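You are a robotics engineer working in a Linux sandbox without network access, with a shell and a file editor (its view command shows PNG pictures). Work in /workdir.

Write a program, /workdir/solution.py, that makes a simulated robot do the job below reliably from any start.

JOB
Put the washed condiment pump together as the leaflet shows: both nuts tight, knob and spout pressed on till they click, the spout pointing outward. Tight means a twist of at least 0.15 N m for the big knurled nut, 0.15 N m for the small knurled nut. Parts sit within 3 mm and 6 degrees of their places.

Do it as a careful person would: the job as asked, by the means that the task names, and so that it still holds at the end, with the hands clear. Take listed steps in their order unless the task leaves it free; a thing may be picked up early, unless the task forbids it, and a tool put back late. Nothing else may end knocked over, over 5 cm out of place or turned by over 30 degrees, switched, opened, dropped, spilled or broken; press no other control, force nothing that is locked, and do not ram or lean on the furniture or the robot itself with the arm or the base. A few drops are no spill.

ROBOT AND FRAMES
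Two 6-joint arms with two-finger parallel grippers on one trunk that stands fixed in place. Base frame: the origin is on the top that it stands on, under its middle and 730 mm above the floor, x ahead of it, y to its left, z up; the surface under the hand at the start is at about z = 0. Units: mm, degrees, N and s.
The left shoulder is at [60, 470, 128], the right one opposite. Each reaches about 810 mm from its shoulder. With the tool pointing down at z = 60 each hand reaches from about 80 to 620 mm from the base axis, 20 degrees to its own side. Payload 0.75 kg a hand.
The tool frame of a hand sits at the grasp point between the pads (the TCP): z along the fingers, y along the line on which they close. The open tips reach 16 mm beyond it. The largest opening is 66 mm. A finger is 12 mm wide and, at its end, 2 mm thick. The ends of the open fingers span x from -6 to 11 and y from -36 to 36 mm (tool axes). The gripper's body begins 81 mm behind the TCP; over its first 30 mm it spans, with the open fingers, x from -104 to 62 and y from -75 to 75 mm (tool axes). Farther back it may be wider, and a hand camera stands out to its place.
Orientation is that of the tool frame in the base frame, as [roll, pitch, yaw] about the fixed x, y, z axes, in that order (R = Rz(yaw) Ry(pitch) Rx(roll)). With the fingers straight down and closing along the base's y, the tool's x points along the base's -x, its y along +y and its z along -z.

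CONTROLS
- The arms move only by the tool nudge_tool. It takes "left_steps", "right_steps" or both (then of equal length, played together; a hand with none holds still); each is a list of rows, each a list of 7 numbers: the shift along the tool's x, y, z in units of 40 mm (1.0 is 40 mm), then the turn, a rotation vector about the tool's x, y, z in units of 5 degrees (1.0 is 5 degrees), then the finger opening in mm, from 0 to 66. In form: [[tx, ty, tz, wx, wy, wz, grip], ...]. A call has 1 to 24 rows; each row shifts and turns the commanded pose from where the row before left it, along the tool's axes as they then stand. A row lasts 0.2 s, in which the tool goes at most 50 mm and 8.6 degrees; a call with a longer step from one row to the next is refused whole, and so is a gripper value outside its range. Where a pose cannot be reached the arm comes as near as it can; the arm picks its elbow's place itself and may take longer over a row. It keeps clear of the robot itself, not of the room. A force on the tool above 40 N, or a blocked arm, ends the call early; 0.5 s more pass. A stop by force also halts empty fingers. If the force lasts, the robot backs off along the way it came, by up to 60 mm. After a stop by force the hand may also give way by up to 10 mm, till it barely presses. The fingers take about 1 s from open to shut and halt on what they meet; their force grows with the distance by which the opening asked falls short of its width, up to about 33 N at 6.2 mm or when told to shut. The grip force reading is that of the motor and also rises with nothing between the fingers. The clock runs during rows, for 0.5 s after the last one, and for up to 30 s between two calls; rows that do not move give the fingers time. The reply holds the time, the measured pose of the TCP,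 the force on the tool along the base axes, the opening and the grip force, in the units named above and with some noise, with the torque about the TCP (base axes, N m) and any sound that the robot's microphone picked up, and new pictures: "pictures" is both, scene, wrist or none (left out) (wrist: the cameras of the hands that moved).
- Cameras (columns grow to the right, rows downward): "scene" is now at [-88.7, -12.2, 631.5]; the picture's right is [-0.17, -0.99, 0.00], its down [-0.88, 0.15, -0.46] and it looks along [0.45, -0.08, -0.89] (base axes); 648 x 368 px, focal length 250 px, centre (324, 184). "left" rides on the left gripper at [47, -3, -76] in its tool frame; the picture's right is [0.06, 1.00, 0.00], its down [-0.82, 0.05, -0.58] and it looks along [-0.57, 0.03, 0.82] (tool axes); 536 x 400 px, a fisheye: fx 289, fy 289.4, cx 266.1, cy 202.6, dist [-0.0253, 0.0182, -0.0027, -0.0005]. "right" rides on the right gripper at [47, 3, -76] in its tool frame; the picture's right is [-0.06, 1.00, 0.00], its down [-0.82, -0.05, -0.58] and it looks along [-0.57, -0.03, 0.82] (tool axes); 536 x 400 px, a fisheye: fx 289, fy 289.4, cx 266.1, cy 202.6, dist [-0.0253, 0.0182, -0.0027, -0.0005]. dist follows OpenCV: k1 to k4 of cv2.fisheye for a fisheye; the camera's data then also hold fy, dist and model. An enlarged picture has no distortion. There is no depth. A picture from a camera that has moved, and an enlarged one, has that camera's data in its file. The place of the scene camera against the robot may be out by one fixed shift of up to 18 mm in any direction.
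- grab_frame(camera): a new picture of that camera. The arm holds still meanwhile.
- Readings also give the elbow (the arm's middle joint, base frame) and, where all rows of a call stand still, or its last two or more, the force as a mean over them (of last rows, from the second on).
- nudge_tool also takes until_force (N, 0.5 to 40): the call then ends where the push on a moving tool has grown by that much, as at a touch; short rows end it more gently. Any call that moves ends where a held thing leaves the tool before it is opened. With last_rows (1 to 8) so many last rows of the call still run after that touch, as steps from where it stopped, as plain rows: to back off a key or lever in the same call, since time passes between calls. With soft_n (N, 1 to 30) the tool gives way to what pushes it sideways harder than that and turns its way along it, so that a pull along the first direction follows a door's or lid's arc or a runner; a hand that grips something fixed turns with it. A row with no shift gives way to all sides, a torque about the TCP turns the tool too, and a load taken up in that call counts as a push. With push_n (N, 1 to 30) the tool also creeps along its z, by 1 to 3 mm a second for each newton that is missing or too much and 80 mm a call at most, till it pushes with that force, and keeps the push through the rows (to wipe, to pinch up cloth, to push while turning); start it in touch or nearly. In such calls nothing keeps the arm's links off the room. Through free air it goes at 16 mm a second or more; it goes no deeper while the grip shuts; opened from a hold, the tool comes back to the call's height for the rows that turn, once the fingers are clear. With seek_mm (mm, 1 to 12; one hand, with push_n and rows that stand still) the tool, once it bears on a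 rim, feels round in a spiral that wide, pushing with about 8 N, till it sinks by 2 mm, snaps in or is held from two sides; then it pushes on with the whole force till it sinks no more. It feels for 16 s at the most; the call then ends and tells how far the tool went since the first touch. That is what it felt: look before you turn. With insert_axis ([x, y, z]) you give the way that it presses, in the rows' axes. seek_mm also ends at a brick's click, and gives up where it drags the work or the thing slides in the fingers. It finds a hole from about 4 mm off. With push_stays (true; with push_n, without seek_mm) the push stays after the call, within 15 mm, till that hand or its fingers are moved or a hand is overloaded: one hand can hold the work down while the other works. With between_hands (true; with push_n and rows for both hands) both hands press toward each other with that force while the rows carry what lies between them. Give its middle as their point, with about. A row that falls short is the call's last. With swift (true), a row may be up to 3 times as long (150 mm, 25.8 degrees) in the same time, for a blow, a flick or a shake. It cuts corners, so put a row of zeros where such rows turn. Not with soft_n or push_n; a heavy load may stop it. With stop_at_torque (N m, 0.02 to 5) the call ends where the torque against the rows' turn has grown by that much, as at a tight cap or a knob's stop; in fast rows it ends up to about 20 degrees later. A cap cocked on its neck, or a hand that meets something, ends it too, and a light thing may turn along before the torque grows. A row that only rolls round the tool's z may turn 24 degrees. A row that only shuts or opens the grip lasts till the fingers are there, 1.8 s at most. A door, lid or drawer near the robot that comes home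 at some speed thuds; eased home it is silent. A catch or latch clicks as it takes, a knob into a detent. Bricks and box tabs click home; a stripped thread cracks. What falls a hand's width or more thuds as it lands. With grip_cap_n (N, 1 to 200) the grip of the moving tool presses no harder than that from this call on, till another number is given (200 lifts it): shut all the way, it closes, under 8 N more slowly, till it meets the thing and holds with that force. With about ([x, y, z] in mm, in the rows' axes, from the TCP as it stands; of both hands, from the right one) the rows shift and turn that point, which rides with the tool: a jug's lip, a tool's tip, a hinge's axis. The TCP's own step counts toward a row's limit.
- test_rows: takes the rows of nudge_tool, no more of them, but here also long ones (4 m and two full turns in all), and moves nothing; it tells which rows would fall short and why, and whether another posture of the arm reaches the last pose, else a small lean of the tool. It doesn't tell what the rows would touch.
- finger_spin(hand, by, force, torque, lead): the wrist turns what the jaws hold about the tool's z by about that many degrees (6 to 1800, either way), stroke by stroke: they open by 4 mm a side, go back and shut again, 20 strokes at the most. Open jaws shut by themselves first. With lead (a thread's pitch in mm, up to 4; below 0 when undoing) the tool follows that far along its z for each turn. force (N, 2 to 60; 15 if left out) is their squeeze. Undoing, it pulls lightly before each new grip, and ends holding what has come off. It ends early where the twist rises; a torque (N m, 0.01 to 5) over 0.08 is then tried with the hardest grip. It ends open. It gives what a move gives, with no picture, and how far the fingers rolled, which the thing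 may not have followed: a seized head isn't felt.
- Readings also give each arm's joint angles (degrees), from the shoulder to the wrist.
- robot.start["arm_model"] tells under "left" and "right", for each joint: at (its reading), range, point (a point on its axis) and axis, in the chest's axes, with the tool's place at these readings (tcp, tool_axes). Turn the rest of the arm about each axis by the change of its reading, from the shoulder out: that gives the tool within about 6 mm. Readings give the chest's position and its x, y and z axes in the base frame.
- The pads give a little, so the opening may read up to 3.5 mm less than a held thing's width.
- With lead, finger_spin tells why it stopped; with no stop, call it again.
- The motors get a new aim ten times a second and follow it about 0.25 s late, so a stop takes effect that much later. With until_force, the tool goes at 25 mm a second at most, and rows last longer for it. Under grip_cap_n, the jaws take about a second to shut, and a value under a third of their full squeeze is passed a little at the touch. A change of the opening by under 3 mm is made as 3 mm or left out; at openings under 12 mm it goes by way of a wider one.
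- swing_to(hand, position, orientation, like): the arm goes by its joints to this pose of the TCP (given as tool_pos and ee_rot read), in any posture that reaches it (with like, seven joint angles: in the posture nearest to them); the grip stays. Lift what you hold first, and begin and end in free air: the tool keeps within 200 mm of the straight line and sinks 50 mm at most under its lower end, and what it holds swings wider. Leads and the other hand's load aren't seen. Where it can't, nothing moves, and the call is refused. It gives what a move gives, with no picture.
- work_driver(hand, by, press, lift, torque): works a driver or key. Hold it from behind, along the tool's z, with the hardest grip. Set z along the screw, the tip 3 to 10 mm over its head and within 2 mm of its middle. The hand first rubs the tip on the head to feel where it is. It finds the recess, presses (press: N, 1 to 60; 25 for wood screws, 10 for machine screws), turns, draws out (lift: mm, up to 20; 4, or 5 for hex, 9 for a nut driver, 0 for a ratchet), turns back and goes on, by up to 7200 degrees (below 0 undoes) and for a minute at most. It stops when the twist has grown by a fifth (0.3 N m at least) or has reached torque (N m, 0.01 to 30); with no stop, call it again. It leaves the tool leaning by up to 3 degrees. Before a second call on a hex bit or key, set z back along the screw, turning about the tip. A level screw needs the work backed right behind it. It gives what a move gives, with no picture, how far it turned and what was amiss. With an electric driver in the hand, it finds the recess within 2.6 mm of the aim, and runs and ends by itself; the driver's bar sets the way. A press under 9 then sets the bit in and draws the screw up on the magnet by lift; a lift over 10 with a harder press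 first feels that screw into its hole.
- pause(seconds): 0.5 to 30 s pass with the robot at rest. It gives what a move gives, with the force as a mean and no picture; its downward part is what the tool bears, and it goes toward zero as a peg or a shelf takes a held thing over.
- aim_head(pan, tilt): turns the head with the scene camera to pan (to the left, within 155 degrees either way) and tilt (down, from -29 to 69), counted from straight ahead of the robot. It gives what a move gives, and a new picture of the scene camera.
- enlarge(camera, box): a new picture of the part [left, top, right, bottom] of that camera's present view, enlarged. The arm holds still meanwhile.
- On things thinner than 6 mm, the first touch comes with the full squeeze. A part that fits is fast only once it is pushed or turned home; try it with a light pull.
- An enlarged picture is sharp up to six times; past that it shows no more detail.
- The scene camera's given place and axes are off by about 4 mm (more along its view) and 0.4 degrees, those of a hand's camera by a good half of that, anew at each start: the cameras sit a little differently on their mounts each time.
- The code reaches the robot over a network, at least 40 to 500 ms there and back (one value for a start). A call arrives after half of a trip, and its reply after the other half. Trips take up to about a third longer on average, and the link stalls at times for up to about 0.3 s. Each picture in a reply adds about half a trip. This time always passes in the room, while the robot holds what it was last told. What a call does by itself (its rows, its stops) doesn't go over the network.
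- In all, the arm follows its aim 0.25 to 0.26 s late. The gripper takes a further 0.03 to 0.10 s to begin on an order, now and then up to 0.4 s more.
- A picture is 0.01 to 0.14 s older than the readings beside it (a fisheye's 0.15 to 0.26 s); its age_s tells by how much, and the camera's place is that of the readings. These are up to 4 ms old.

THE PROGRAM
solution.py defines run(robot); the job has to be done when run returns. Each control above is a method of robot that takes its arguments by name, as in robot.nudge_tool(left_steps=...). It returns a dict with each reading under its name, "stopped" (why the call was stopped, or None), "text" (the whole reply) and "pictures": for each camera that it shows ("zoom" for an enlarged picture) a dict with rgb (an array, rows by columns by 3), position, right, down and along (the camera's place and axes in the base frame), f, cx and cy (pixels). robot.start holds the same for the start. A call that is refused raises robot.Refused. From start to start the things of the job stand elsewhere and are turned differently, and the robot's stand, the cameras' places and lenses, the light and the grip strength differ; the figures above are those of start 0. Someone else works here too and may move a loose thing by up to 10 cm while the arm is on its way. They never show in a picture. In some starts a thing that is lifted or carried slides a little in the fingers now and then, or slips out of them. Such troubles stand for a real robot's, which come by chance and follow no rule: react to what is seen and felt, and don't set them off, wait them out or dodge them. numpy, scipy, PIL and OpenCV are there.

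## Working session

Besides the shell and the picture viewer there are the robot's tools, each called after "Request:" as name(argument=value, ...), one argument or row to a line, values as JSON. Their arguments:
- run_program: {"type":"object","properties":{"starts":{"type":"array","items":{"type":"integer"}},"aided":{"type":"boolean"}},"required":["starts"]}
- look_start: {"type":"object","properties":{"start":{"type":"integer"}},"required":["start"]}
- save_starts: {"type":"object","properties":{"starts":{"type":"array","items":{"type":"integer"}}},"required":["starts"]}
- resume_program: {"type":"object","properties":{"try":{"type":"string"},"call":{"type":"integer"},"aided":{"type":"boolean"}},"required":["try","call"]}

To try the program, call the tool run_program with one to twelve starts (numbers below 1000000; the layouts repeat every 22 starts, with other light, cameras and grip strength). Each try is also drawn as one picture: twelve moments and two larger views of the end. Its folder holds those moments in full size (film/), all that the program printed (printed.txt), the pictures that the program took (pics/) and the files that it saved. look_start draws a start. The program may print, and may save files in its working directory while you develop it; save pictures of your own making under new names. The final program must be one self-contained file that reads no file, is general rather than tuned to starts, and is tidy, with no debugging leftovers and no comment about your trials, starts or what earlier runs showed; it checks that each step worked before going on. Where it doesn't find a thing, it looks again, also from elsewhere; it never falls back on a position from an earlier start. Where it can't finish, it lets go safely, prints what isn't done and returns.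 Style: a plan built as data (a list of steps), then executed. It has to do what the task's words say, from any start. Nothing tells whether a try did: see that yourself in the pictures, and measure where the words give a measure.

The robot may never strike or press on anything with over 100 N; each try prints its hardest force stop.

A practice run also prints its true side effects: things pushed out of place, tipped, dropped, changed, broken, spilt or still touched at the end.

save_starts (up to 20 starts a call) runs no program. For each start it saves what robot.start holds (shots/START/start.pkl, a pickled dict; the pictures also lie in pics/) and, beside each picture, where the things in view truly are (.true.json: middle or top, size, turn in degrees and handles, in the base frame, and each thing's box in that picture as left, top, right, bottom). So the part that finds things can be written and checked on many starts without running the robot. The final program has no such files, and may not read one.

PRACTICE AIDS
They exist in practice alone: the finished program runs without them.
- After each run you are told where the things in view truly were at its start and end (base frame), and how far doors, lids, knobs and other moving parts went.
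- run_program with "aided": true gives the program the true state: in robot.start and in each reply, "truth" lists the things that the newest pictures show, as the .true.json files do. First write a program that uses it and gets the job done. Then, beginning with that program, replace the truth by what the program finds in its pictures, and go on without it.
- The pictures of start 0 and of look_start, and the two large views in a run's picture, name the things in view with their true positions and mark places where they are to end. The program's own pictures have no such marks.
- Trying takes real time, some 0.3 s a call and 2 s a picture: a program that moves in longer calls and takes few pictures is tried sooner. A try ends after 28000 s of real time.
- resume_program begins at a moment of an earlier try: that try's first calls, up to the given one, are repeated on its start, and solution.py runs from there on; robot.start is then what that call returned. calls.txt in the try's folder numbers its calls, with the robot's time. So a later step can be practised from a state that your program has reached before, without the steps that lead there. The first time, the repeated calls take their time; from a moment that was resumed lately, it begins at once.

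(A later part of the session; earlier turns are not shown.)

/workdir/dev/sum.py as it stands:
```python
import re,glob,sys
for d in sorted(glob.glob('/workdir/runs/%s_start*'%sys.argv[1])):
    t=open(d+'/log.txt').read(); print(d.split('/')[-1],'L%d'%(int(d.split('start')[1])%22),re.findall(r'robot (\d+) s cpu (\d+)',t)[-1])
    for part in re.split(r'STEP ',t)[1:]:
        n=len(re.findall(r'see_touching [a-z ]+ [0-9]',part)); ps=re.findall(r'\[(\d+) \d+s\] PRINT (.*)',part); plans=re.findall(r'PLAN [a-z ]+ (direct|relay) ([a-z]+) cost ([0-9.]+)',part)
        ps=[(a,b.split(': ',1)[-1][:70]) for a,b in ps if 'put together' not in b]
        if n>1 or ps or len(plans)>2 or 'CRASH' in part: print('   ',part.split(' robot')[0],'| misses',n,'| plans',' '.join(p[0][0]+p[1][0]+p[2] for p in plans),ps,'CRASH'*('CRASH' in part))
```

Request:
run_program(
  starts=[4400,4402,4404,4406,4409,4411,4414,4417,4420],
)

```text
start 4400: the program ran to its end; ended at 1137 s after 668 calls; force stops 0; side effects: sp lock on the floor; picture: runs/081_start4400/film.png
truly, at the start (base frame, mm): pump body middle [364.0, -208.0, 64.0], turned -5.0 degrees; inlet ball middle [406.0, -9.0, 18.0], turned 36.0 degrees; outlet ball middle [464.0, -43.0, 7.0], turned -135.0 degrees; spring middle [428.0, 75.0, 37.0], turned -17.0 degrees; plunger middle [116.0, 1.0, 49.0], turned -24.0 degrees; cover plate middle [451.0, -407.0, 24.0], turned -91.0 degrees; portion collar middle [267.0, -455.0, 16.0], turned 30.0 degrees; portion collar middle [467.0, -265.0, 8.0], turned 19.0 degrees; big knurled nut middle [231.0, -126.0, 11.0], turned -151.0 degrees; small knurled nut middle [331.0, -313.0, 15.0], turned -177.0 degrees; plunger knob middle [213.0, -224.0, 13.0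], turned 66.0 degrees; pump spout middle [511.0, 121.0, 17.0], turned 95.0 degrees; divider middle [334.0, 380.0, 36.0], turned -90.0 degrees; dispenser lid middle [439.0, 540.0, 18.0], turned -90.0 degrees; divider middle [334.0, 347.0, 36.0], turned -90.0 degrees; label dispenser middle [304.0, 540.0, 35.0], turned -90.0 degrees
truly, at the end (base frame, mm): pump body middle [364.0, -208.0, 64.0], turned -5.0 degrees; outlet ball middle [464.0, -43.0, 7.0], turned -135.0 degrees; plunger middle [330.0, -205.0, 125.0], turned -38.0 degrees; cover plate middle [363.0, -207.0, 89.0], turned -5.0 degrees; portion collar middle [267.0, -455.0, 16.0], turned 30.0 degrees; portion collar middle [467.0, -265.0, 8.0], turned 19.0 degrees; big knurled nut middle [231.0, -126.0, 11.0], turned -151.0 degrees; plunger knob middle [213.0, -224.0, 13.0], turned 66.0 degrees; pump spout middle [511.0, 121.0, 17.0], turned 95.0 degrees; divider middle [334.0, 380.0, 36.0], turned -90.0 degrees; label dispenser middle [304.0, 540.0, 35.0], turned -90.0 degrees; divider middle [334.0, 347.0, 36.0], turned -90.0 degrees; drying board middle [377.0, -406.0, 10.0], turned -91.0 degrees; divider middle [334.0, 314.0, 36.0], turned -90.0 degrees; dispenser lid middle [439.0, 540.0, 18.0], turned -90.0 degrees; divider middle [334.0, 281.0, 36.0], turned -90.0 degrees
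put the spring into the barrel: practice drop
lay the cover plate on: practice drop
put the small nut on the riser: the right arm was stopped in row 6 (right hand): the held thing left the tool; the commanded pose is now the measured one
put the small nut on the riser: practice drop
put the small nut on the riser: the small nut is not where it was
put the small nut on the riser: the small nut is not where it was
Gave up: the small nut is nowhere to be seen. Not done: put the small nut on the riser; tighten the small nut; put the big nut on the barrel; tighten the big nut; put the outlet ball into the riser; put the spout on the riser; point the spout outward; press the spout on; put the first collar on the rod; put the second collar on the rod; put the knob on the rod; press the knob on; take the hands away

start 4402: the program ran to its end; ended at 767 s after 389 calls; force stops 0; side effects: sp lock on the floor; picture: runs/081_start4402/film.png
truly, at the start (base frame, mm): pump body middle [366.0, -186.0, 64.0], turned -77.0 degrees; inlet ball middle [336.0, -35.0, 18.0], turned 162.0 degrees; outlet ball middle [483.0, -164.0, 7.0], turned -165.0 degrees; spring middle [82.0, -18.0, 29.0], turned -61.0 degrees; plunger middle [415.0, -142.0, 11.0], turned 33.0 degrees; cover plate middle [429.0, -390.0, 24.0], turned -88.0 degrees; portion collar middle [181.0, -170.0, 8.0], turned -103.0 degrees; portion collar middle [282.0, -195.0, 8.0], turned -121.0 degrees; big knurled nut middle [468.0, -236.0, 11.0], turned 14.0 degrees; small knurled nut middle [152.0, -372.0, 7.0], turned -37.0 degrees; plunger knob middle [209.0, -313.0, 19.0], turned -88.0 degrees; pump spout middle [214.0, -9.0, 13.0], turned -114.0 degrees; divider middle [334.0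, 379.0, 36.0], turned -90.0 degrees; dispenser lid middle [439.0, 540.0, 18.0], turned -90.0 degrees; divider middle [334.0, 346.0, 36.0], turned -90.0 degrees; drying board middle [355.0, -393.0, 10.0], turned -88.0 degrees
truly, at the end (base frame, mm): pump body middle [366.0, -186.0, 64.0], turned -77.0 degrees; outlet ball middle [485.0, -165.0, 7.0], turned -163.0 degrees; plunger middle [358.0, -153.0, 125.0], turned 68.0 degrees; cover plate middle [366.0, -185.0, 89.0], turned -77.0 degrees; portion collar middle [181.0, -170.0, 8.0], turned -103.0 degrees; portion collar middle [282.0, -195.0, 8.0], turned -121.0 degrees; big knurled nut middle [468.0, -236.0, 11.0], turned 14.0 degrees; plunger knob middle [209.0, -326.0, 19.0], turned -87.0 degrees; pump spout middle [214.0, -9.0, 13.0], turned -114.0 degrees; divider middle [334.0, 379.0, 36.0], turned -90.0 degrees; label dispenser middle [304.0, 540.0, 35.0], turned -90.0 degrees; divider middle [334.0, 346.0, 36.0], turned -90.0 degrees; divider middle [334.0, 313.0, 36.0], turned -90.0 degrees; drying board middle [355.0, -393.0, 10.0], turned -88.0 degrees; dispenser lid middle [439.0, 540.0, 18.0], turned -90.0 degrees; divider middle [334.0, 280.0, 36.0], turned -90.0 degrees
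put the spring into the barrel: practice drop
put the plunger into the barrel: practice drop
lay the cover plate on: practice drop
put the small nut on the riser: practice drop
Gave up: the small nut is nowhere to be seen. Not done: put the small nut on the riser; tighten the small nut; put the big nut on the barrel; tighten the big nut; put the outlet ball into the riser; put the spout on the riser; point the spout outward; press the spout on; put the first collar on the rod; put the second collar on the rod; put the knob on the rod; press the knob on; take the hands away

start 4404: the program ran to its end; ended at 501 s after 261 calls; force stops 0; side effects: none; picture: runs/081_start4404/film.png
truly, at the start (base frame, mm): pump body middle [175.0, -127.0, 64.0], turned 92.0 degrees; inlet ball middle [548.0, 92.0, 10.0], turned -87.0 degrees; outlet ball middle [430.0, -122.0, 7.0], turned 79.0 degrees; spring middle [345.0, -98.0, 29.0], turned 129.0 degrees; plunger middle [420.0, 201.0, 49.0], turned 132.0 degrees; cover plate middle [373.0, -399.0, 24.0], turned -88.0 degrees; portion collar middle [396.0, -165.0, 8.0], turned -86.0 degrees; portion collar middle [313.0, -296.0, 12.0], turned -165.0 degrees; big knurled nut middle [235.0, -250.0, 11.0], turned -33.0 degrees; small knurled nut middle [341.0, -168.0, 7.0], turned -162.0 degrees; plunger knob middle [545.0, -449.0, 13.0], turned 64.0 degrees; pump spout middle [401.0, 33.0, 19.0], turned 87.0 degrees; divider middle [334.0, 379.0, 36.0], turned -90.0 degrees; dispenser lid middle [439.0, 540.0, 18.0], turned -90.0 degrees; divider middle [334.0, 346.0, 36.0], turned -90.0 degrees; label dispenser middle [304.0, 540.0, 35.0], turned -90.0 degrees
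truly, at the end (base frame, mm): pump body middle [175.0, -127.0, 64.0], turned 92.0 degrees; outlet ball middle [430.0, -122.0, 7.0], turned 79.0 degrees; plunger middle [608.0, 58.0, 11.0], turned -72.0 degrees; cover plate middle [373.0, -399.0, 24.0], turned -88.0 degrees; portion collar middle [396.0, -165.0, 8.0], turned -86.0 degrees; portion collar middle [313.0, -296.0, 12.0], turned -165.0 degrees; big knurled nut middle [235.0, -250.0, 11.0], turned -33.0 degrees; small knurled nut middle [341.0, -168.0, 7.0], turned -162.0 degrees; plunger knob middle [545.0, -449.0, 13.0], turned 64.0 degrees; pump spout middle [401.0, 33.0, 19.0], turned 87.0 degrees; divider middle [334.0, 379.0, 36.0], turned -90.0 degrees; label dispenser middle [304.0, 540.0, 35.0], turned -90.0 degrees; divider middle [334.0, 346.0, 36.0], turned -90.0 degrees; drying board middle [299.0, -401.0, 10.0], turned -88.0 degrees; dispenser lid middle [439.0, 540.0, 18.0], turned -90.0 degrees; divider middle [334.0, 313.0, 36.0], turned -90.0 degrees
put the spring into the barrel: practice drop
put the plunger into the barrel: practice drop
Gave up: the plunger is nowhere to be seen. Not done: put the plunger into the barrel; lay the cover plate on; put the small nut on the riser; tighten the small nut; put the big nut on the barrel; tighten the big nut; put the outlet ball into the riser; put the spout on the riser; point the spout outward; press the spout on; put the first collar on the rod; put the second collar on the rod; put the knob on the rod; press the knob on; take the hands away

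start 4406: the program ran to its end; ended at 1695 s after 978 calls; force stops 0; side effects: none; picture: runs/081_start4406/film.png
truly, at the start (base frame, mm): pump body middle [297.0, -144.0, 64.0], turned -32.0 degrees; inlet ball middle [476.0, 141.0, 10.0], turned 178.0 degrees; outlet ball middle [176.0, 45.0, 7.0], turned 77.0 degrees; spring middle [414.0, 198.0, 29.0], turned 106.0 degrees; plunger middle [264.0, 141.0, 49.0], turned -150.0 degrees; cover plate middle [437.0, -405.0, 24.0], turned -92.0 degrees; portion collar middle [311.0, -261.0, 8.0], turned -109.0 degrees; portion collar middle [224.0, -257.0, 8.0], turned 37.0 degrees; big knurled nut middle [124.0, -161.0, 11.0], turned -44.0 degrees; small knurled nut middle [461.0, -161.0, 7.0], turned 41.0 degrees; plunger knob middle [473.0, -244.0, 13.0], turned -2.0 degrees; pump spout middle [156.0, -35.0, 17.0], turned -74.0 degrees; peg board middle [344.0, 35.0, 16.0], turned -90.0 degrees; divider middle [334.0, 214.0, 36.0], turned -90.0 degrees; divider middle [334.0, 247.0, 36.0], turned -90.0 degrees; drying board middle [363.0, -403.0, 10.0], turned -92.0 degrees
truly, at the end (base frame, mm): pump body middle [296.0, -146.0, 64.0], turned -33.0 degrees; plunger middle [268.0, -128.0, 125.0], turned 4.0 degrees; cover plate middle [297.0, -146.0, 89.0], turned -33.0 degrees; portion collar middle [268.0, -129.0, 136.0], turned -175.0 degrees; portion collar middle [268.0, -129.0, 121.0], turned 70.0 degrees; big knurled nut middle [268.0, -129.0, 103.0], turned -139.0 degrees; small knurled nut middle [327.0, -166.0, 100.0], turned 46.0 degrees; plunger knob middle [268.0, -128.0, 177.0], turned -152.0 degrees; pump spout middle [350.0, -181.0, 135.0], turned -32.0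 degrees; divider middle [334.0, 379.0, 36.0], turned -90.0 degrees; label dispenser middle [304.0, 540.0, 35.0], turned -90.0 degrees; divider middle [334.0, 346.0, 36.0], turned -90.0 degrees; drying board middle [363.0, -403.0, 10.0], turned -92.0 degrees; divider middle [334.0, 313.0, 36.0], turned -90.0 degrees; dispenser lid middle [439.0, 540.0, 18.0], turned -90.0 degrees; purple napkin middle [235.0, -642.0, 23.0], its own corners [[262.0, -601.0, 5.0], [317.0, -693.0, 6.0], [168.0, -674.0, 5.0], [195.0, -590.0, 53.0]], 17% lying open
put the inlet ball into the barrel: practice drop
put the spring into the barrel: practice drop
put the plunger into the barrel: practice drop
lay the cover plate on: practice drop
put the small nut on the riser: practice drop
put the big nut on the barrel: practice drop
put the spout on the riser: practice drop
put the first collar on the rod: practice drop
put the second collar on the rod: practice drop
put the knob on the rod: practice drop
The pump is put together.

start 4409: the program ran to its end; ended at 337 s after 171 calls; force stops 0; side effects: sp spring on the floor; picture: runs/081_start4409/film.png
truly, at the start (base frame, mm): pump body middle [408.0, -107.0, 64.0], turned 176.0 degrees; inlet ball middle [292.0, -211.0, 10.0], turned 158.0 degrees; outlet ball middle [125.0, -13.0, 7.0], turned 82.0 degrees; spring middle [169.0, 21.0, 29.0], turned 173.0 degrees; plunger middle [474.0, 202.0, 11.0], turned -10.0 degrees; cover plate middle [436.0, -371.0, 24.0], turned -84.0 degrees; portion collar middle [442.0, -475.0, 12.0], turned 56.0 degrees; portion collar middle [346.0, -276.0, 12.0], turned 120.0 degrees; big knurled nut middle [219.0, -162.0, 11.0], turned -56.0 degrees; small knurled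 nut middle [264.0, -350.0, 15.0], turned 101.0 degrees; plunger knob middle [183.0, -316.0, 13.0], turned -152.0 degrees; pump spout middle [439.0, 5.0, 18.0], turned 157.0 degrees; divider middle [334.0, 380.0, 36.0], turned -90.0 degrees; dispenser lid middle [439.0, 540.0, 18.0], turned -90.0 degrees; divider middle [334.0, 347.0, 36.0], turned -90.0 degrees; drying board middle [363.0, -378.0, 10.0], turned -84.0 degrees
truly, at the end (base frame, mm): pump body middle [408.0, -107.0, 64.0], turned 176.0 degrees; plunger middle [474.0, 202.0, 11.0], turned -10.0 degrees; cover plate middle [436.0, -371.0, 24.0], turned -84.0 degrees; portion collar middle [442.0, -475.0, 12.0], turned 56.0 degrees; portion collar middle [346.0, -276.0, 12.0], turned 120.0 degrees; big knurled nut middle [219.0, -162.0, 11.0], turned -56.0 degrees; small knurled nut middle [264.0, -350.0, 15.0], turned 101.0 degrees; plunger knob middle [183.0, -316.0, 13.0], turned -152.0 degrees; pump spout middle [439.0, 5.0, 18.0], turned 157.0 degrees; divider middle [334.0, 380.0, 36.0], turned -90.0 degrees; label dispenser middle [304.0, 540.0, 35.0], turned -90.0 degrees; divider middle [334.0, 347.0, 36.0], turned -90.0 degrees; divider middle [334.0, 314.0, 36.0], turned -90.0 degrees; dispenser lid middle [439.0, 540.0, 18.0], turned -90.0 degrees; drying board middle [363.0, -378.0, 10.0], turned -84.0 degrees; divider middle [334.0, 281.0, 36.0], turned -90.0 degrees
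put the inlet ball into the barrel: practice drop
put the spring into the barrel: practice drop
Gave up: the spring is nowhere to be seen. Not done: put the spring into the barrel; put the plunger into the barrel; lay the cover plate on; put the small nut on the riser; tighten the small nut; put the big nut on the barrel; tighten the big nut; put the outlet ball into the riser; put the spout on the riser; point the spout outward; press the spout on; put the first collar on the rod; put the second collar on the rod; put the knob on the rod; press the knob on; take the hands away

start 4411: the program ran to its end; ended at 1285 s after 726 calls; force stops 0; side effects: none; picture: runs/081_start4411/film.png
truly, at the start (base frame, mm): pump body middle [342.0, -180.0, 64.0], turned -90.0 degrees; inlet ball middle [195.0, 153.0, 10.0], turned 111.0 degrees; outlet ball middle [192.0, -150.0, 7.0], turned 159.0 degrees; spring middle [73.0, 82.0, 29.0], turned -140.0 degrees; plunger middle [165.0, -11.0, 49.0], turned 91.0 degrees; cover plate middle [418.0, -385.0, 24.0], turned -90.0 degrees; portion collar middle [437.0, -115.0, 8.0], turned -61.0 degrees; portion collar middle [477.0, -179.0, 8.0], turned 47.0 degrees; big knurled nut middle [281.0, -311.0, 19.0], turned 63.0 degrees; small knurled nut middle [185.0, -205.0, 7.0], turned 44.0 degrees; plunger knob middle [418.0, -503.0, 13.0], turned -142.0 degrees; pump spout middle [239.0, -158.0, 17.0], turned -81.0 degrees; peg board middle [344.0, 35.0, 16.0], turned -90.0 degrees; divider middle [334.0, 215.0, 36.0], turned -90.0 degrees; drying board middle [344.0, -385.0, 10.0], turned -90.0 degrees; divider middle [334.0, 248.0, 36.0], turned -90.0 degrees
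truly, at the end (base frame, mm): pump body middle [341.0, -181.0, 64.0], turned -90.0 degrees; inlet ball middle [343.0, -147.0, 28.0], turned 82.0 degrees; outlet ball middle [340.0, -219.0, 124.0], turned 159.0 degrees; spring middle [341.0, -147.0, 47.0], turned 141.0 degrees; plunger middle [341.0, -148.0, 125.0], turned -3.0 degrees; cover plate middle [341.0, -181.0, 89.0], turned -90.0 degrees; portion collar middle [341.0, -148.0, 121.0], turned -75.0 degrees; portion collar middle [341.0, -148.0, 136.0], turned 17.0 degrees; big knurled nut middle [341.0, -148.0, 103.0], turned 85.0 degrees; small knurled nut middle [341.0, -218.0, 100.0], turned -57.0 degrees; plunger knob middle [341.0, -148.0, 177.0], turned 53.0 degrees; pump spout middle [340.0, -245.0, 135.0], turned -91.0 degrees; divider middle [334.0, 380.0, 36.0], turned -90.0 degrees; label dispenser middle [304.0, 540.0, 35.0], turned -90.0 degrees; divider middle [334.0, 347.0, 36.0], turned -90.0 degrees; divider middle [334.0, 314.0, 36.0], turned -90.0 degrees
put the plunger into the barrel: practice drop
lay the cover plate on: practice drop
put the big nut on the barrel: practice drop
put the outlet ball into the riser: practice drop
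put the spout on the riser: practice drop
put the first collar on the rod: the first collar is not where it was
put the first collar on the rod: practice drop
The pump is put together.

start 4414: the program ran to its end; ended at 1451 s after 849 calls; force stops 0; side effects: sp knob on the floor; picture: runs/081_start4414/film.png
truly, at the start (base frame, mm): pump body middle [352.0, -171.0, 64.0], turned -74.0 degrees; inlet ball middle [109.0, -83.0, 10.0], turned -116.0 degrees; outlet ball middle [439.0, -102.0, 7.0], turned 166.0 degrees; spring middle [483.0, -42.0, 14.0], turned 90.0 degrees; plunger middle [489.0, 134.0, 49.0], turned 158.0 degrees; cover plate middle [425.0, -376.0, 24.0], turned -91.0 degrees; portion collar middle [222.0, -230.0, 8.0], turned 27.0 degrees; portion collar middle [196.0, -114.0, 8.0], turned -66.0 degrees; big knurled nut middle [450.0, -175.0, 11.0], turned 77.0 degrees; small knurled nut middle [200.0, -398.0, 7.0], turned -147.0 degrees; plunger knob middle [240.0, -499.0, 13.0], turned 178.0 degrees; pump spout middle [321.0, -29.0, 21.0], turned 117.0 degrees; peg board middle [344.0, 35.0, 16.0], turned -90.0 degrees; drying board middle [351.0, -374.0, 10.0], turned -91.0 degrees; divider middle [334.0, 214.0, 36.0], turned -90.0 degrees; divider middle [334.0, 247.0, 36.0], turned -90.0 degrees
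truly, at the end (base frame, mm): pump body middle [351.0, -172.0, 64.0], turned -75.0 degrees; plunger middle [343.0, -140.0, 125.0], turned 115.0 degrees; cover plate middle [350.0, -172.0, 89.0], turned -75.0 degrees; portion collar middle [343.0, -140.0, 136.0], turned -138.0 degrees; portion collar middle [342.0, -140.0, 121.0], turned 65.0 degrees; big knurled nut middle [342.0, -140.0, 103.0], turned -87.0 degrees; small knurled nut middle [361.0, -208.0, 100.0], turned 174.0 degrees; plunger knob middle [440.0, -12.0, -711.0], turned -63.0 degrees; pump spout middle [367.0, -234.0, 135.0], turned -75.0 degrees; divider middle [334.0, 379.0, 36.0], turned -90.0 degrees; label dispenser middle [304.0, 540.0, 35.0], turned -90.0 degrees; divider middle [334.0, 346.0, 36.0], turned -90.0 degrees; divider middle [334.0, 313.0, 36.0], turned -90.0 degrees; dispenser lid middle [439.0, 540.0, 18.0], turned -90.0 degrees; drying board middle [351.0, -374.0, 10.0], turned -91.0 degrees; divider middle [334.0, 280.0, 36.0], turned -90.0 degrees
put the spring into the barrel: practice drop
put the plunger into the barrel: practice drop
put the plunger into the barrel: the plunger has shifted in the fingers
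lay the cover plate on: practice drop
put the knob on the rod: practice drop
press the knob on: the knob has not clicked
press the knob on: the knob has not clicked
press the knob on: the knob has not clicked
press the knob on: the knob has not clicked
press the knob on: the knob has not clicked
press the knob on: the knob has not clicked
press the knob on: the knob has not clicked
press the knob on: the knob has not clicked
press the knob on: the knob has not clicked
press the knob on: the knob has not clicked
Gave up: 10 tries have failed. Not done: press the knob on; take the hands away

start 4417: the program ran to its end; ended at 1562 s after 899 calls; force stops 0; side effects: none; picture: runs/081_start4417/film.png
truly, at the start (base frame, mm): pump body middle [420.0, -192.0, 64.0], turned 145.0 degrees; inlet ball middle [348.0, -27.0, 18.0], turned 134.0 degrees; outlet ball middle [349.0, 21.0, 15.0], turned 106.0 degrees; spring middle [330.0, 88.0, 37.0], turned -37.0 degrees; plunger middle [350.0, -79.0, 49.0], turned 48.0 degrees; cover plate middle [401.0, -382.0, 24.0], turned -93.0 degrees; portion collar middle [248.0, -431.0, 16.0], turned -30.0 degrees; portion collar middle [246.0, -225.0, 8.0], turned -163.0 degrees; big knurled nut middle [264.0, -99.0, 11.0], turned -7.0 degrees; small knurled nut middle [351.0, -507.0, 7.0], turned -172.0 degrees; plunger knob middle [287.0, -295.0, 21.0], turned -48.0 degrees; pump spout middle [153.0, -48.0, 11.0], turned 149.0 degrees; divider middle [334.0, 380.0, 36.0], turned -90.0 degrees; dispenser lid middle [439.0, 540.0, 18.0], turned -90.0 degrees; divider middle [334.0, 347.0, 36.0], turned -90.0 degrees; label dispenser middle [304.0, 540.0, 35.0], turned -90.0 degrees
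truly, at the end (base frame, mm): pump body middle [419.0, -190.0, 64.0], turned 140.0 degrees; plunger middle [444.0, -211.0, 125.0], turned 165.0 degrees; cover plate middle [420.0, -190.0, 89.0], turned 140.0 degrees; portion collar middle [444.0, -211.0, 136.0], turned -146.0 degrees; portion collar middle [444.0, -211.0, 121.0], turned 139.0 degrees; big knurled nut middle [445.0, -211.0, 103.0], turned 41.0 degrees; small knurled nut middle [391.0, -166.0, 100.0], turned 15.0 degrees; plunger knob middle [251.0, -289.0, 27.0], turned 140.0 degrees; pump spout middle [370.0, -149.0, 135.0], turned 140.0 degrees; divider middle [334.0, 380.0, 36.0], turned -90.0 degrees; label dispenser middle [304.0, 540.0, 35.0], turned -90.0 degrees; divider middle [334.0, 347.0, 36.0], turned -90.0 degrees; dispenser lid middle [439.0, 540.0, 18.0], turned -90.0 degrees; divider middle [334.0, 314.0, 36.0], turned -90.0 degrees; drying board middle [327.0, -379.0, 10.0], turned -93.0 degrees; divider middle [334.0, 281.0, 36.0], turned -90.0 degrees
put the spring into the barrel: practice drop
put the plunger into the barrel: practice drop
lay the cover plate on: practice drop
put the big nut on the barrel: practice drop
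put the spout on the riser: practice drop
put the knob on the rod: practice drop
press the knob on: the knob has not clicked
press the knob on: the knob has not clicked
press the knob on: the knob has not clicked
press the knob on: the knob has not clicked
press the knob on: the knob has not clicked
press the knob on: the knob has not clicked
press the knob on: the knob has not clicked
press the knob on: the knob has not clicked
press the knob on: the knob has not clicked
press the knob on: the knob has not clicked
Gave up: 10 tries have failed. Not done: press the knob on; take the hands away

start 4420: the program ran to its end; ended at 1368 s after 803 calls; force stops 0; side effects: none; picture: runs/081_start4420/film.png
truly, at the start (base frame, mm): pump body middle [373.0, -187.0, 64.0], turned -96.0 degrees; inlet ball middle [486.0, 148.0, 10.0], turned -63.0 degrees; outlet ball middle [339.0, -59.0, 15.0], turned 36.0 degrees; spring middle [148.0, 33.0, 29.0], turned 148.0 degrees; plunger middle [328.0, 144.0, 49.0], turned -31.0 degrees; cover plate middle [418.0, -385.0, 24.0], turned -90.0 degrees; portion collar middle [218.0, -132.0, 8.0], turned 104.0 degrees; portion collar middle [253.0, -231.0, 8.0], turned -11.0 degrees; big knurled nut middle [210.0, -470.0, 15.0], turned 145.0 degrees; small knurled nut middle [548.0, -448.0, 7.0], turned -163.0 degrees; plunger knob middle [291.0, -166.0, 13.0], turned 169.0 degrees; pump spout middle [445.0, -33.0, 18.0], turned 86.0 degrees; divider middle [334.0, 379.0, 36.0], turned -90.0 degrees; dispenser lid middle [439.0, 540.0, 18.0], turned -90.0 degrees; drying board middle [344.0, -385.0, 10.0], turned -90.0 degrees; divider middle [334.0, 346.0, 36.0], turned -90.0 degrees
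truly, at the end (base frame, mm): pump body middle [371.0, -188.0, 64.0], turned -95.0 degrees; inlet ball middle [375.0, -155.0, 28.0], turned 110.0 degrees; spring middle [374.0, -155.0, 47.0], turned 11.0 degrees; plunger middle [374.0, -155.0, 125.0], turned 41.0 degrees; cover plate middle [370.0, -188.0, 89.0], turned -95.0 degrees; portion collar middle [374.0, -155.0, 121.0], turned 134.0 degrees; portion collar middle [373.0, -155.0, 136.0], turned 87.0 degrees; big knurled nut middle [374.0, -155.0, 103.0], turned 19.0 degrees; small knurled nut middle [367.0, -225.0, 100.0], turned -164.0 degrees; plunger knob middle [374.0, -155.0, 177.0], turned 164.0 degrees; pump spout middle [365.0, -252.0, 135.0], turned -94.0 degrees; divider middle [334.0, 379.0, 36.0], turned -90.0 degrees; label dispenser middle [304.0, 540.0, 35.0], turned -90.0 degrees; divider middle [334.0, 346.0, 36.0], turned -90.0 degrees; drying board middle [344.0, -385.0, 10.0], turned -90.0 degrees; divider middle [334.0, 313.0, 36.0], turned -90.0 degrees
put the spring into the barrel: practice drop
lay the cover plate on: practice drop
lay the cover plate on: there is little room to take hold of the cover plate
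lay the cover plate on: the right arm was stopped in row 16 (right hand): the held thing left the tool; the commanded pose is now the measured one
lay the cover plate on: there is little room to take hold of the cover plate
put the small nut on the riser: practice drop
put the small nut on the riser: the small nut is not where it was
put the small nut on the riser: the small nut has shifted in the fingers
put the outlet ball into the riser: there is little room to take hold of the outlet ball
put the spout on the riser: practice drop
put the first collar on the rod: practice drop
put the knob on the rod: practice drop
The pump is put together.
```

```bash
cd /workdir; ls runs | tail -12; python dev/sum.py 081 | head -100
```

```text
079_start3315
079_start3316
080_start3307
081_start4400
081_start4402
081_start4404
081_start4406
081_start4409
081_start4411
081_start4414
081_start4417
081_start4420
081_start4400 L0 ('373', '112')
    2 put the spring into the barrel | misses 0 | plans dr4.8 dr5.3 [('64', 'practice drop')] 
    4 lay the cover plate on | misses 0 | plans dr1.8 dr3.0 [('145', 'practice drop')] 
    5 put the small nut on the riser | misses 0 | plans dr2.2 dr1.9 dr7.5 dr6.6 dr6.6 dr9.3 dr10.6 rr18.4 [('199', 'the right arm was stopped in row 6 (right hand): the held thing left t'), ('223', 'practice drop'), ('385', 'the small nut is not where it was'), ('524', 'the small nut is not where it was'), ('668', 'the small nut is nowhere to be seen. Not done: put the small nut on th')] 
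081_start4402 L2 ('507', '186')
    2 put the spring into the barrel | misses 0 | plans dr5.4 dr3.9 [('70', 'practice drop')] 
    3 put the plunger into the barrel | misses 0 | plans rr27.3 dr11.8 [('129', 'practice drop')] 
    4 lay the cover plate on | misses 0 | plans dr1.7 dr3.7 [('196', 'practice drop')] 
    5 put the small nut on the riser | misses 0 | plans dr6.1 [('263', 'practice drop'), ('389', 'the small nut is nowhere to be seen. Not done: put the small nut on th')] 
081_start4404 L4 ('284', '108')
    2 put the spring into the barrel | misses 0 | plans dr3.0 dr3.0 [('116', 'practice drop')] 
    3 put the plunger into the barrel | misses 0 | plans rl7.1 [('175', 'practice drop'), ('261', 'the plunger is nowhere to be seen. Not done: put the plunger into the ')] 
081_start4406 L6 ('1687', '508')
    1 put the inlet ball into the barrel | misses 0 | plans rl9.3 rl9.4 dr3.8 [('36', 'practice drop')] 
    2 put the spring into the barrel | misses 0 | plans rl8.9 rl15.7 dr3.3 [('151', 'practice drop')] 
    3 put the plunger into the barrel | misses 0 | plans dr3.1 rl13.8 dr1.6 [('234', 'practice drop')] 
    4 lay the cover plate on | misses 0 | plans dr1.7 dr3.0 [('308', 'practice drop')] 
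    5 put the small nut on the riser | misses 0 | plans dr2.2 dr1.7 [('369', 'practice drop')] 
    7 put the big nut on the barrel | misses 0 | plans dr1.5 dr1.3 rr20.9 dr4.0 [('466', 'practice drop')] 
    10 put the spout on the riser | misses 0 | plans rl29.0 dr11.7 [('658', 'practice drop')] 
    13 put the first collar on the rod | misses 0 | plans dr2.3 dr2.3 [('777', 'practice drop')] 
    14 put the second collar on the rod | misses 0 | plans dr2.5 dr2.1 [('828', 'practice drop')] 
    15 put the knob on the rod | misses 0 | plans dr1.5 rr23.5 dr4.2 dr4.2 [('878', 'practice drop')] 
081_start4409 L9 ('125', '58')
    1 put the inlet ball into the barrel | misses 0 | plans dr3.7 dr3.7 [('37', 'practice drop')] 
    2 put the spring into the barrel | misses 0 | plans dr3.3 [('84', 'practice drop'), ('171', 'the spring is nowhere to be seen. Not done: put the spring into the ba')] 
081_start4411 L11 ('1277', '393')
    3 put the plunger into the barrel | misses 0 | plans dr1.3 dr12.0 [('99', 'practice drop')] 
    4 lay the cover plate on | misses 0 | plans dr1.7 dr3.6 [('151', 'practice drop')] 
    7 put the big nut on the barrel | misses 0 | plans dr1.5 dr2.2 rr20.5 dr5.4 [('280', 'practice drop')] 
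    9 put the outlet ball into the riser | misses 0 | plans dr3.5 dr2.9 [('440', 'practice drop')] 
    10 put the spout on the riser | misses 0 | plans rr27.3 rr27.2 dr10.4 [('487', 'practice drop')] 
    13 put the first collar on the rod | misses 0 | plans dr2.4 dr4.4 dr2.6 [('590', 'the first collar is not where it was'), ('624', 'practice drop')] 
081_start4414 L14 ('1219', '350')
    2 put the spring into the barrel | misses 0 | plans dr6.1 dr5.2 dr10.3 [('63', 'practice drop')] 
    3 put the plunger into the barrel | misses 0 | plans dr9.3 rl26.1 dr11.6 [('116', 'practice drop'), ('148', 'the plunger has shifted in the fingers')] 
    4 lay the cover plate on | misses 0 | plans dr1.7 dr3.1 [('201', 'practice drop')] 
    5 put the small nut on the riser | misses 2 | plans dr3.4 [] 
    10 put the spout on the riser | misses 0 | plans rr26.1 dr10.7 dr9.8 [] 
    15 put the knob on the rod | misses 0 | plans dr1.8 dr1.4 [('608', 'practice drop')] 
    16 press the knob on | misses 0 | plans  [('667', 'the knob has not clicked'), ('683', 'the knob has not clicked'), ('698', 'the knob has not clicked'), ('721', 'the knob has not clicked'), ('741', 'the knob has not clicked'), ('762', 'the knob has not clicked'), ('782', 'the knob has not clicked'), ('803', 'the knob has not clicked'), ('823', 'the knob has not clicked'), ('844', 'the knob has not clicked'), ('849', '10 tries have failed. Not done: press the knob on; take the hands away')] 
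081_start4417 L17 ('1320', '388')
    2 put the spring into the barrel | misses 0 | plans dr3.5 dr3.0 [('62', 'practice drop')] 
    3 put the plunger into the barrel | misses 0 | plans dr1.0 dr17.9 [('116', 'practice drop')] 
    4 lay the cover plate on | misses 1 | plans dr1.7 dr3.1 [('177', 'practice drop')] 
    7 put the big nut on the barrel | misses 0 | plans dr1.4 dr5.5 [('313', 'practice drop')] 
    10 put the spout on the riser | misses 0 | plans dr9.8 dr13.7 [('445', 'practice drop')] 
    15 put the knob on the rod | misses 0 | plans dr1.6 dr1.5 [('588', 'practice drop')] 
    16 press the knob on | misses 0 | plans  [('706', 'the knob has not clicked'), ('724', 'the knob has not clicked'), ('747', 'the knob has not clicked'), ('768', 'the knob has not clicked'), ('789', 'the knob has not clicked'), ('810', 'the knob has not clicked'), ('831', 'the knob has not clicked'), ('852', 'the knob has not clicked'), ('873', 'the knob has not clicked'), ('894', 'the knob has not clicked'), ('899', '10 tries have failed. Not done: press the knob on; take the hands away')] 
081_start4420 L20 ('1363', '417')
    2 put the spring into the barrel | misses 1 | plans dr3.3 dr7.3 [('104', 'practice drop')] 
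    4 lay the cover plate on | misses 0 | plans dr1.7 dr9.2 dr4.0 [('193', 'practice drop'), ('205', 'there is little room to take hold of the cover plate'), ('219', 'the right arm was stopped in row 16 (right hand): the held thing left '), ('232', 'there is little room to take hold of the cover plate')] 
    5 put the small nut on the riser | misses 0 | plans dr2.2 dr1.6 dr2.3 [('282', 'practice drop'), ('303', 'the small nut is not where it was'), ('327', 'the small nut has shifted in the fingers')] 
    9 put the outlet ball into the riser | misses 0 | plans dr4.9 [('485', 'there is little room to take hold of the outlet ball')] 
    10 put the spout on the riser | misses 0 | plans dr14.9 dr8.4 [('525', 'practice drop')] 
    13 put the first collar on the rod | misses 0 | plans dr2.1 dr2.1 [('613', 'practice drop')] 
    15 put the knob on the rod | misses 0 | plans dr1.6 dr1.6 rr22.0 dr5.5 dr6.3 [('701', 'practice drop')] 
```

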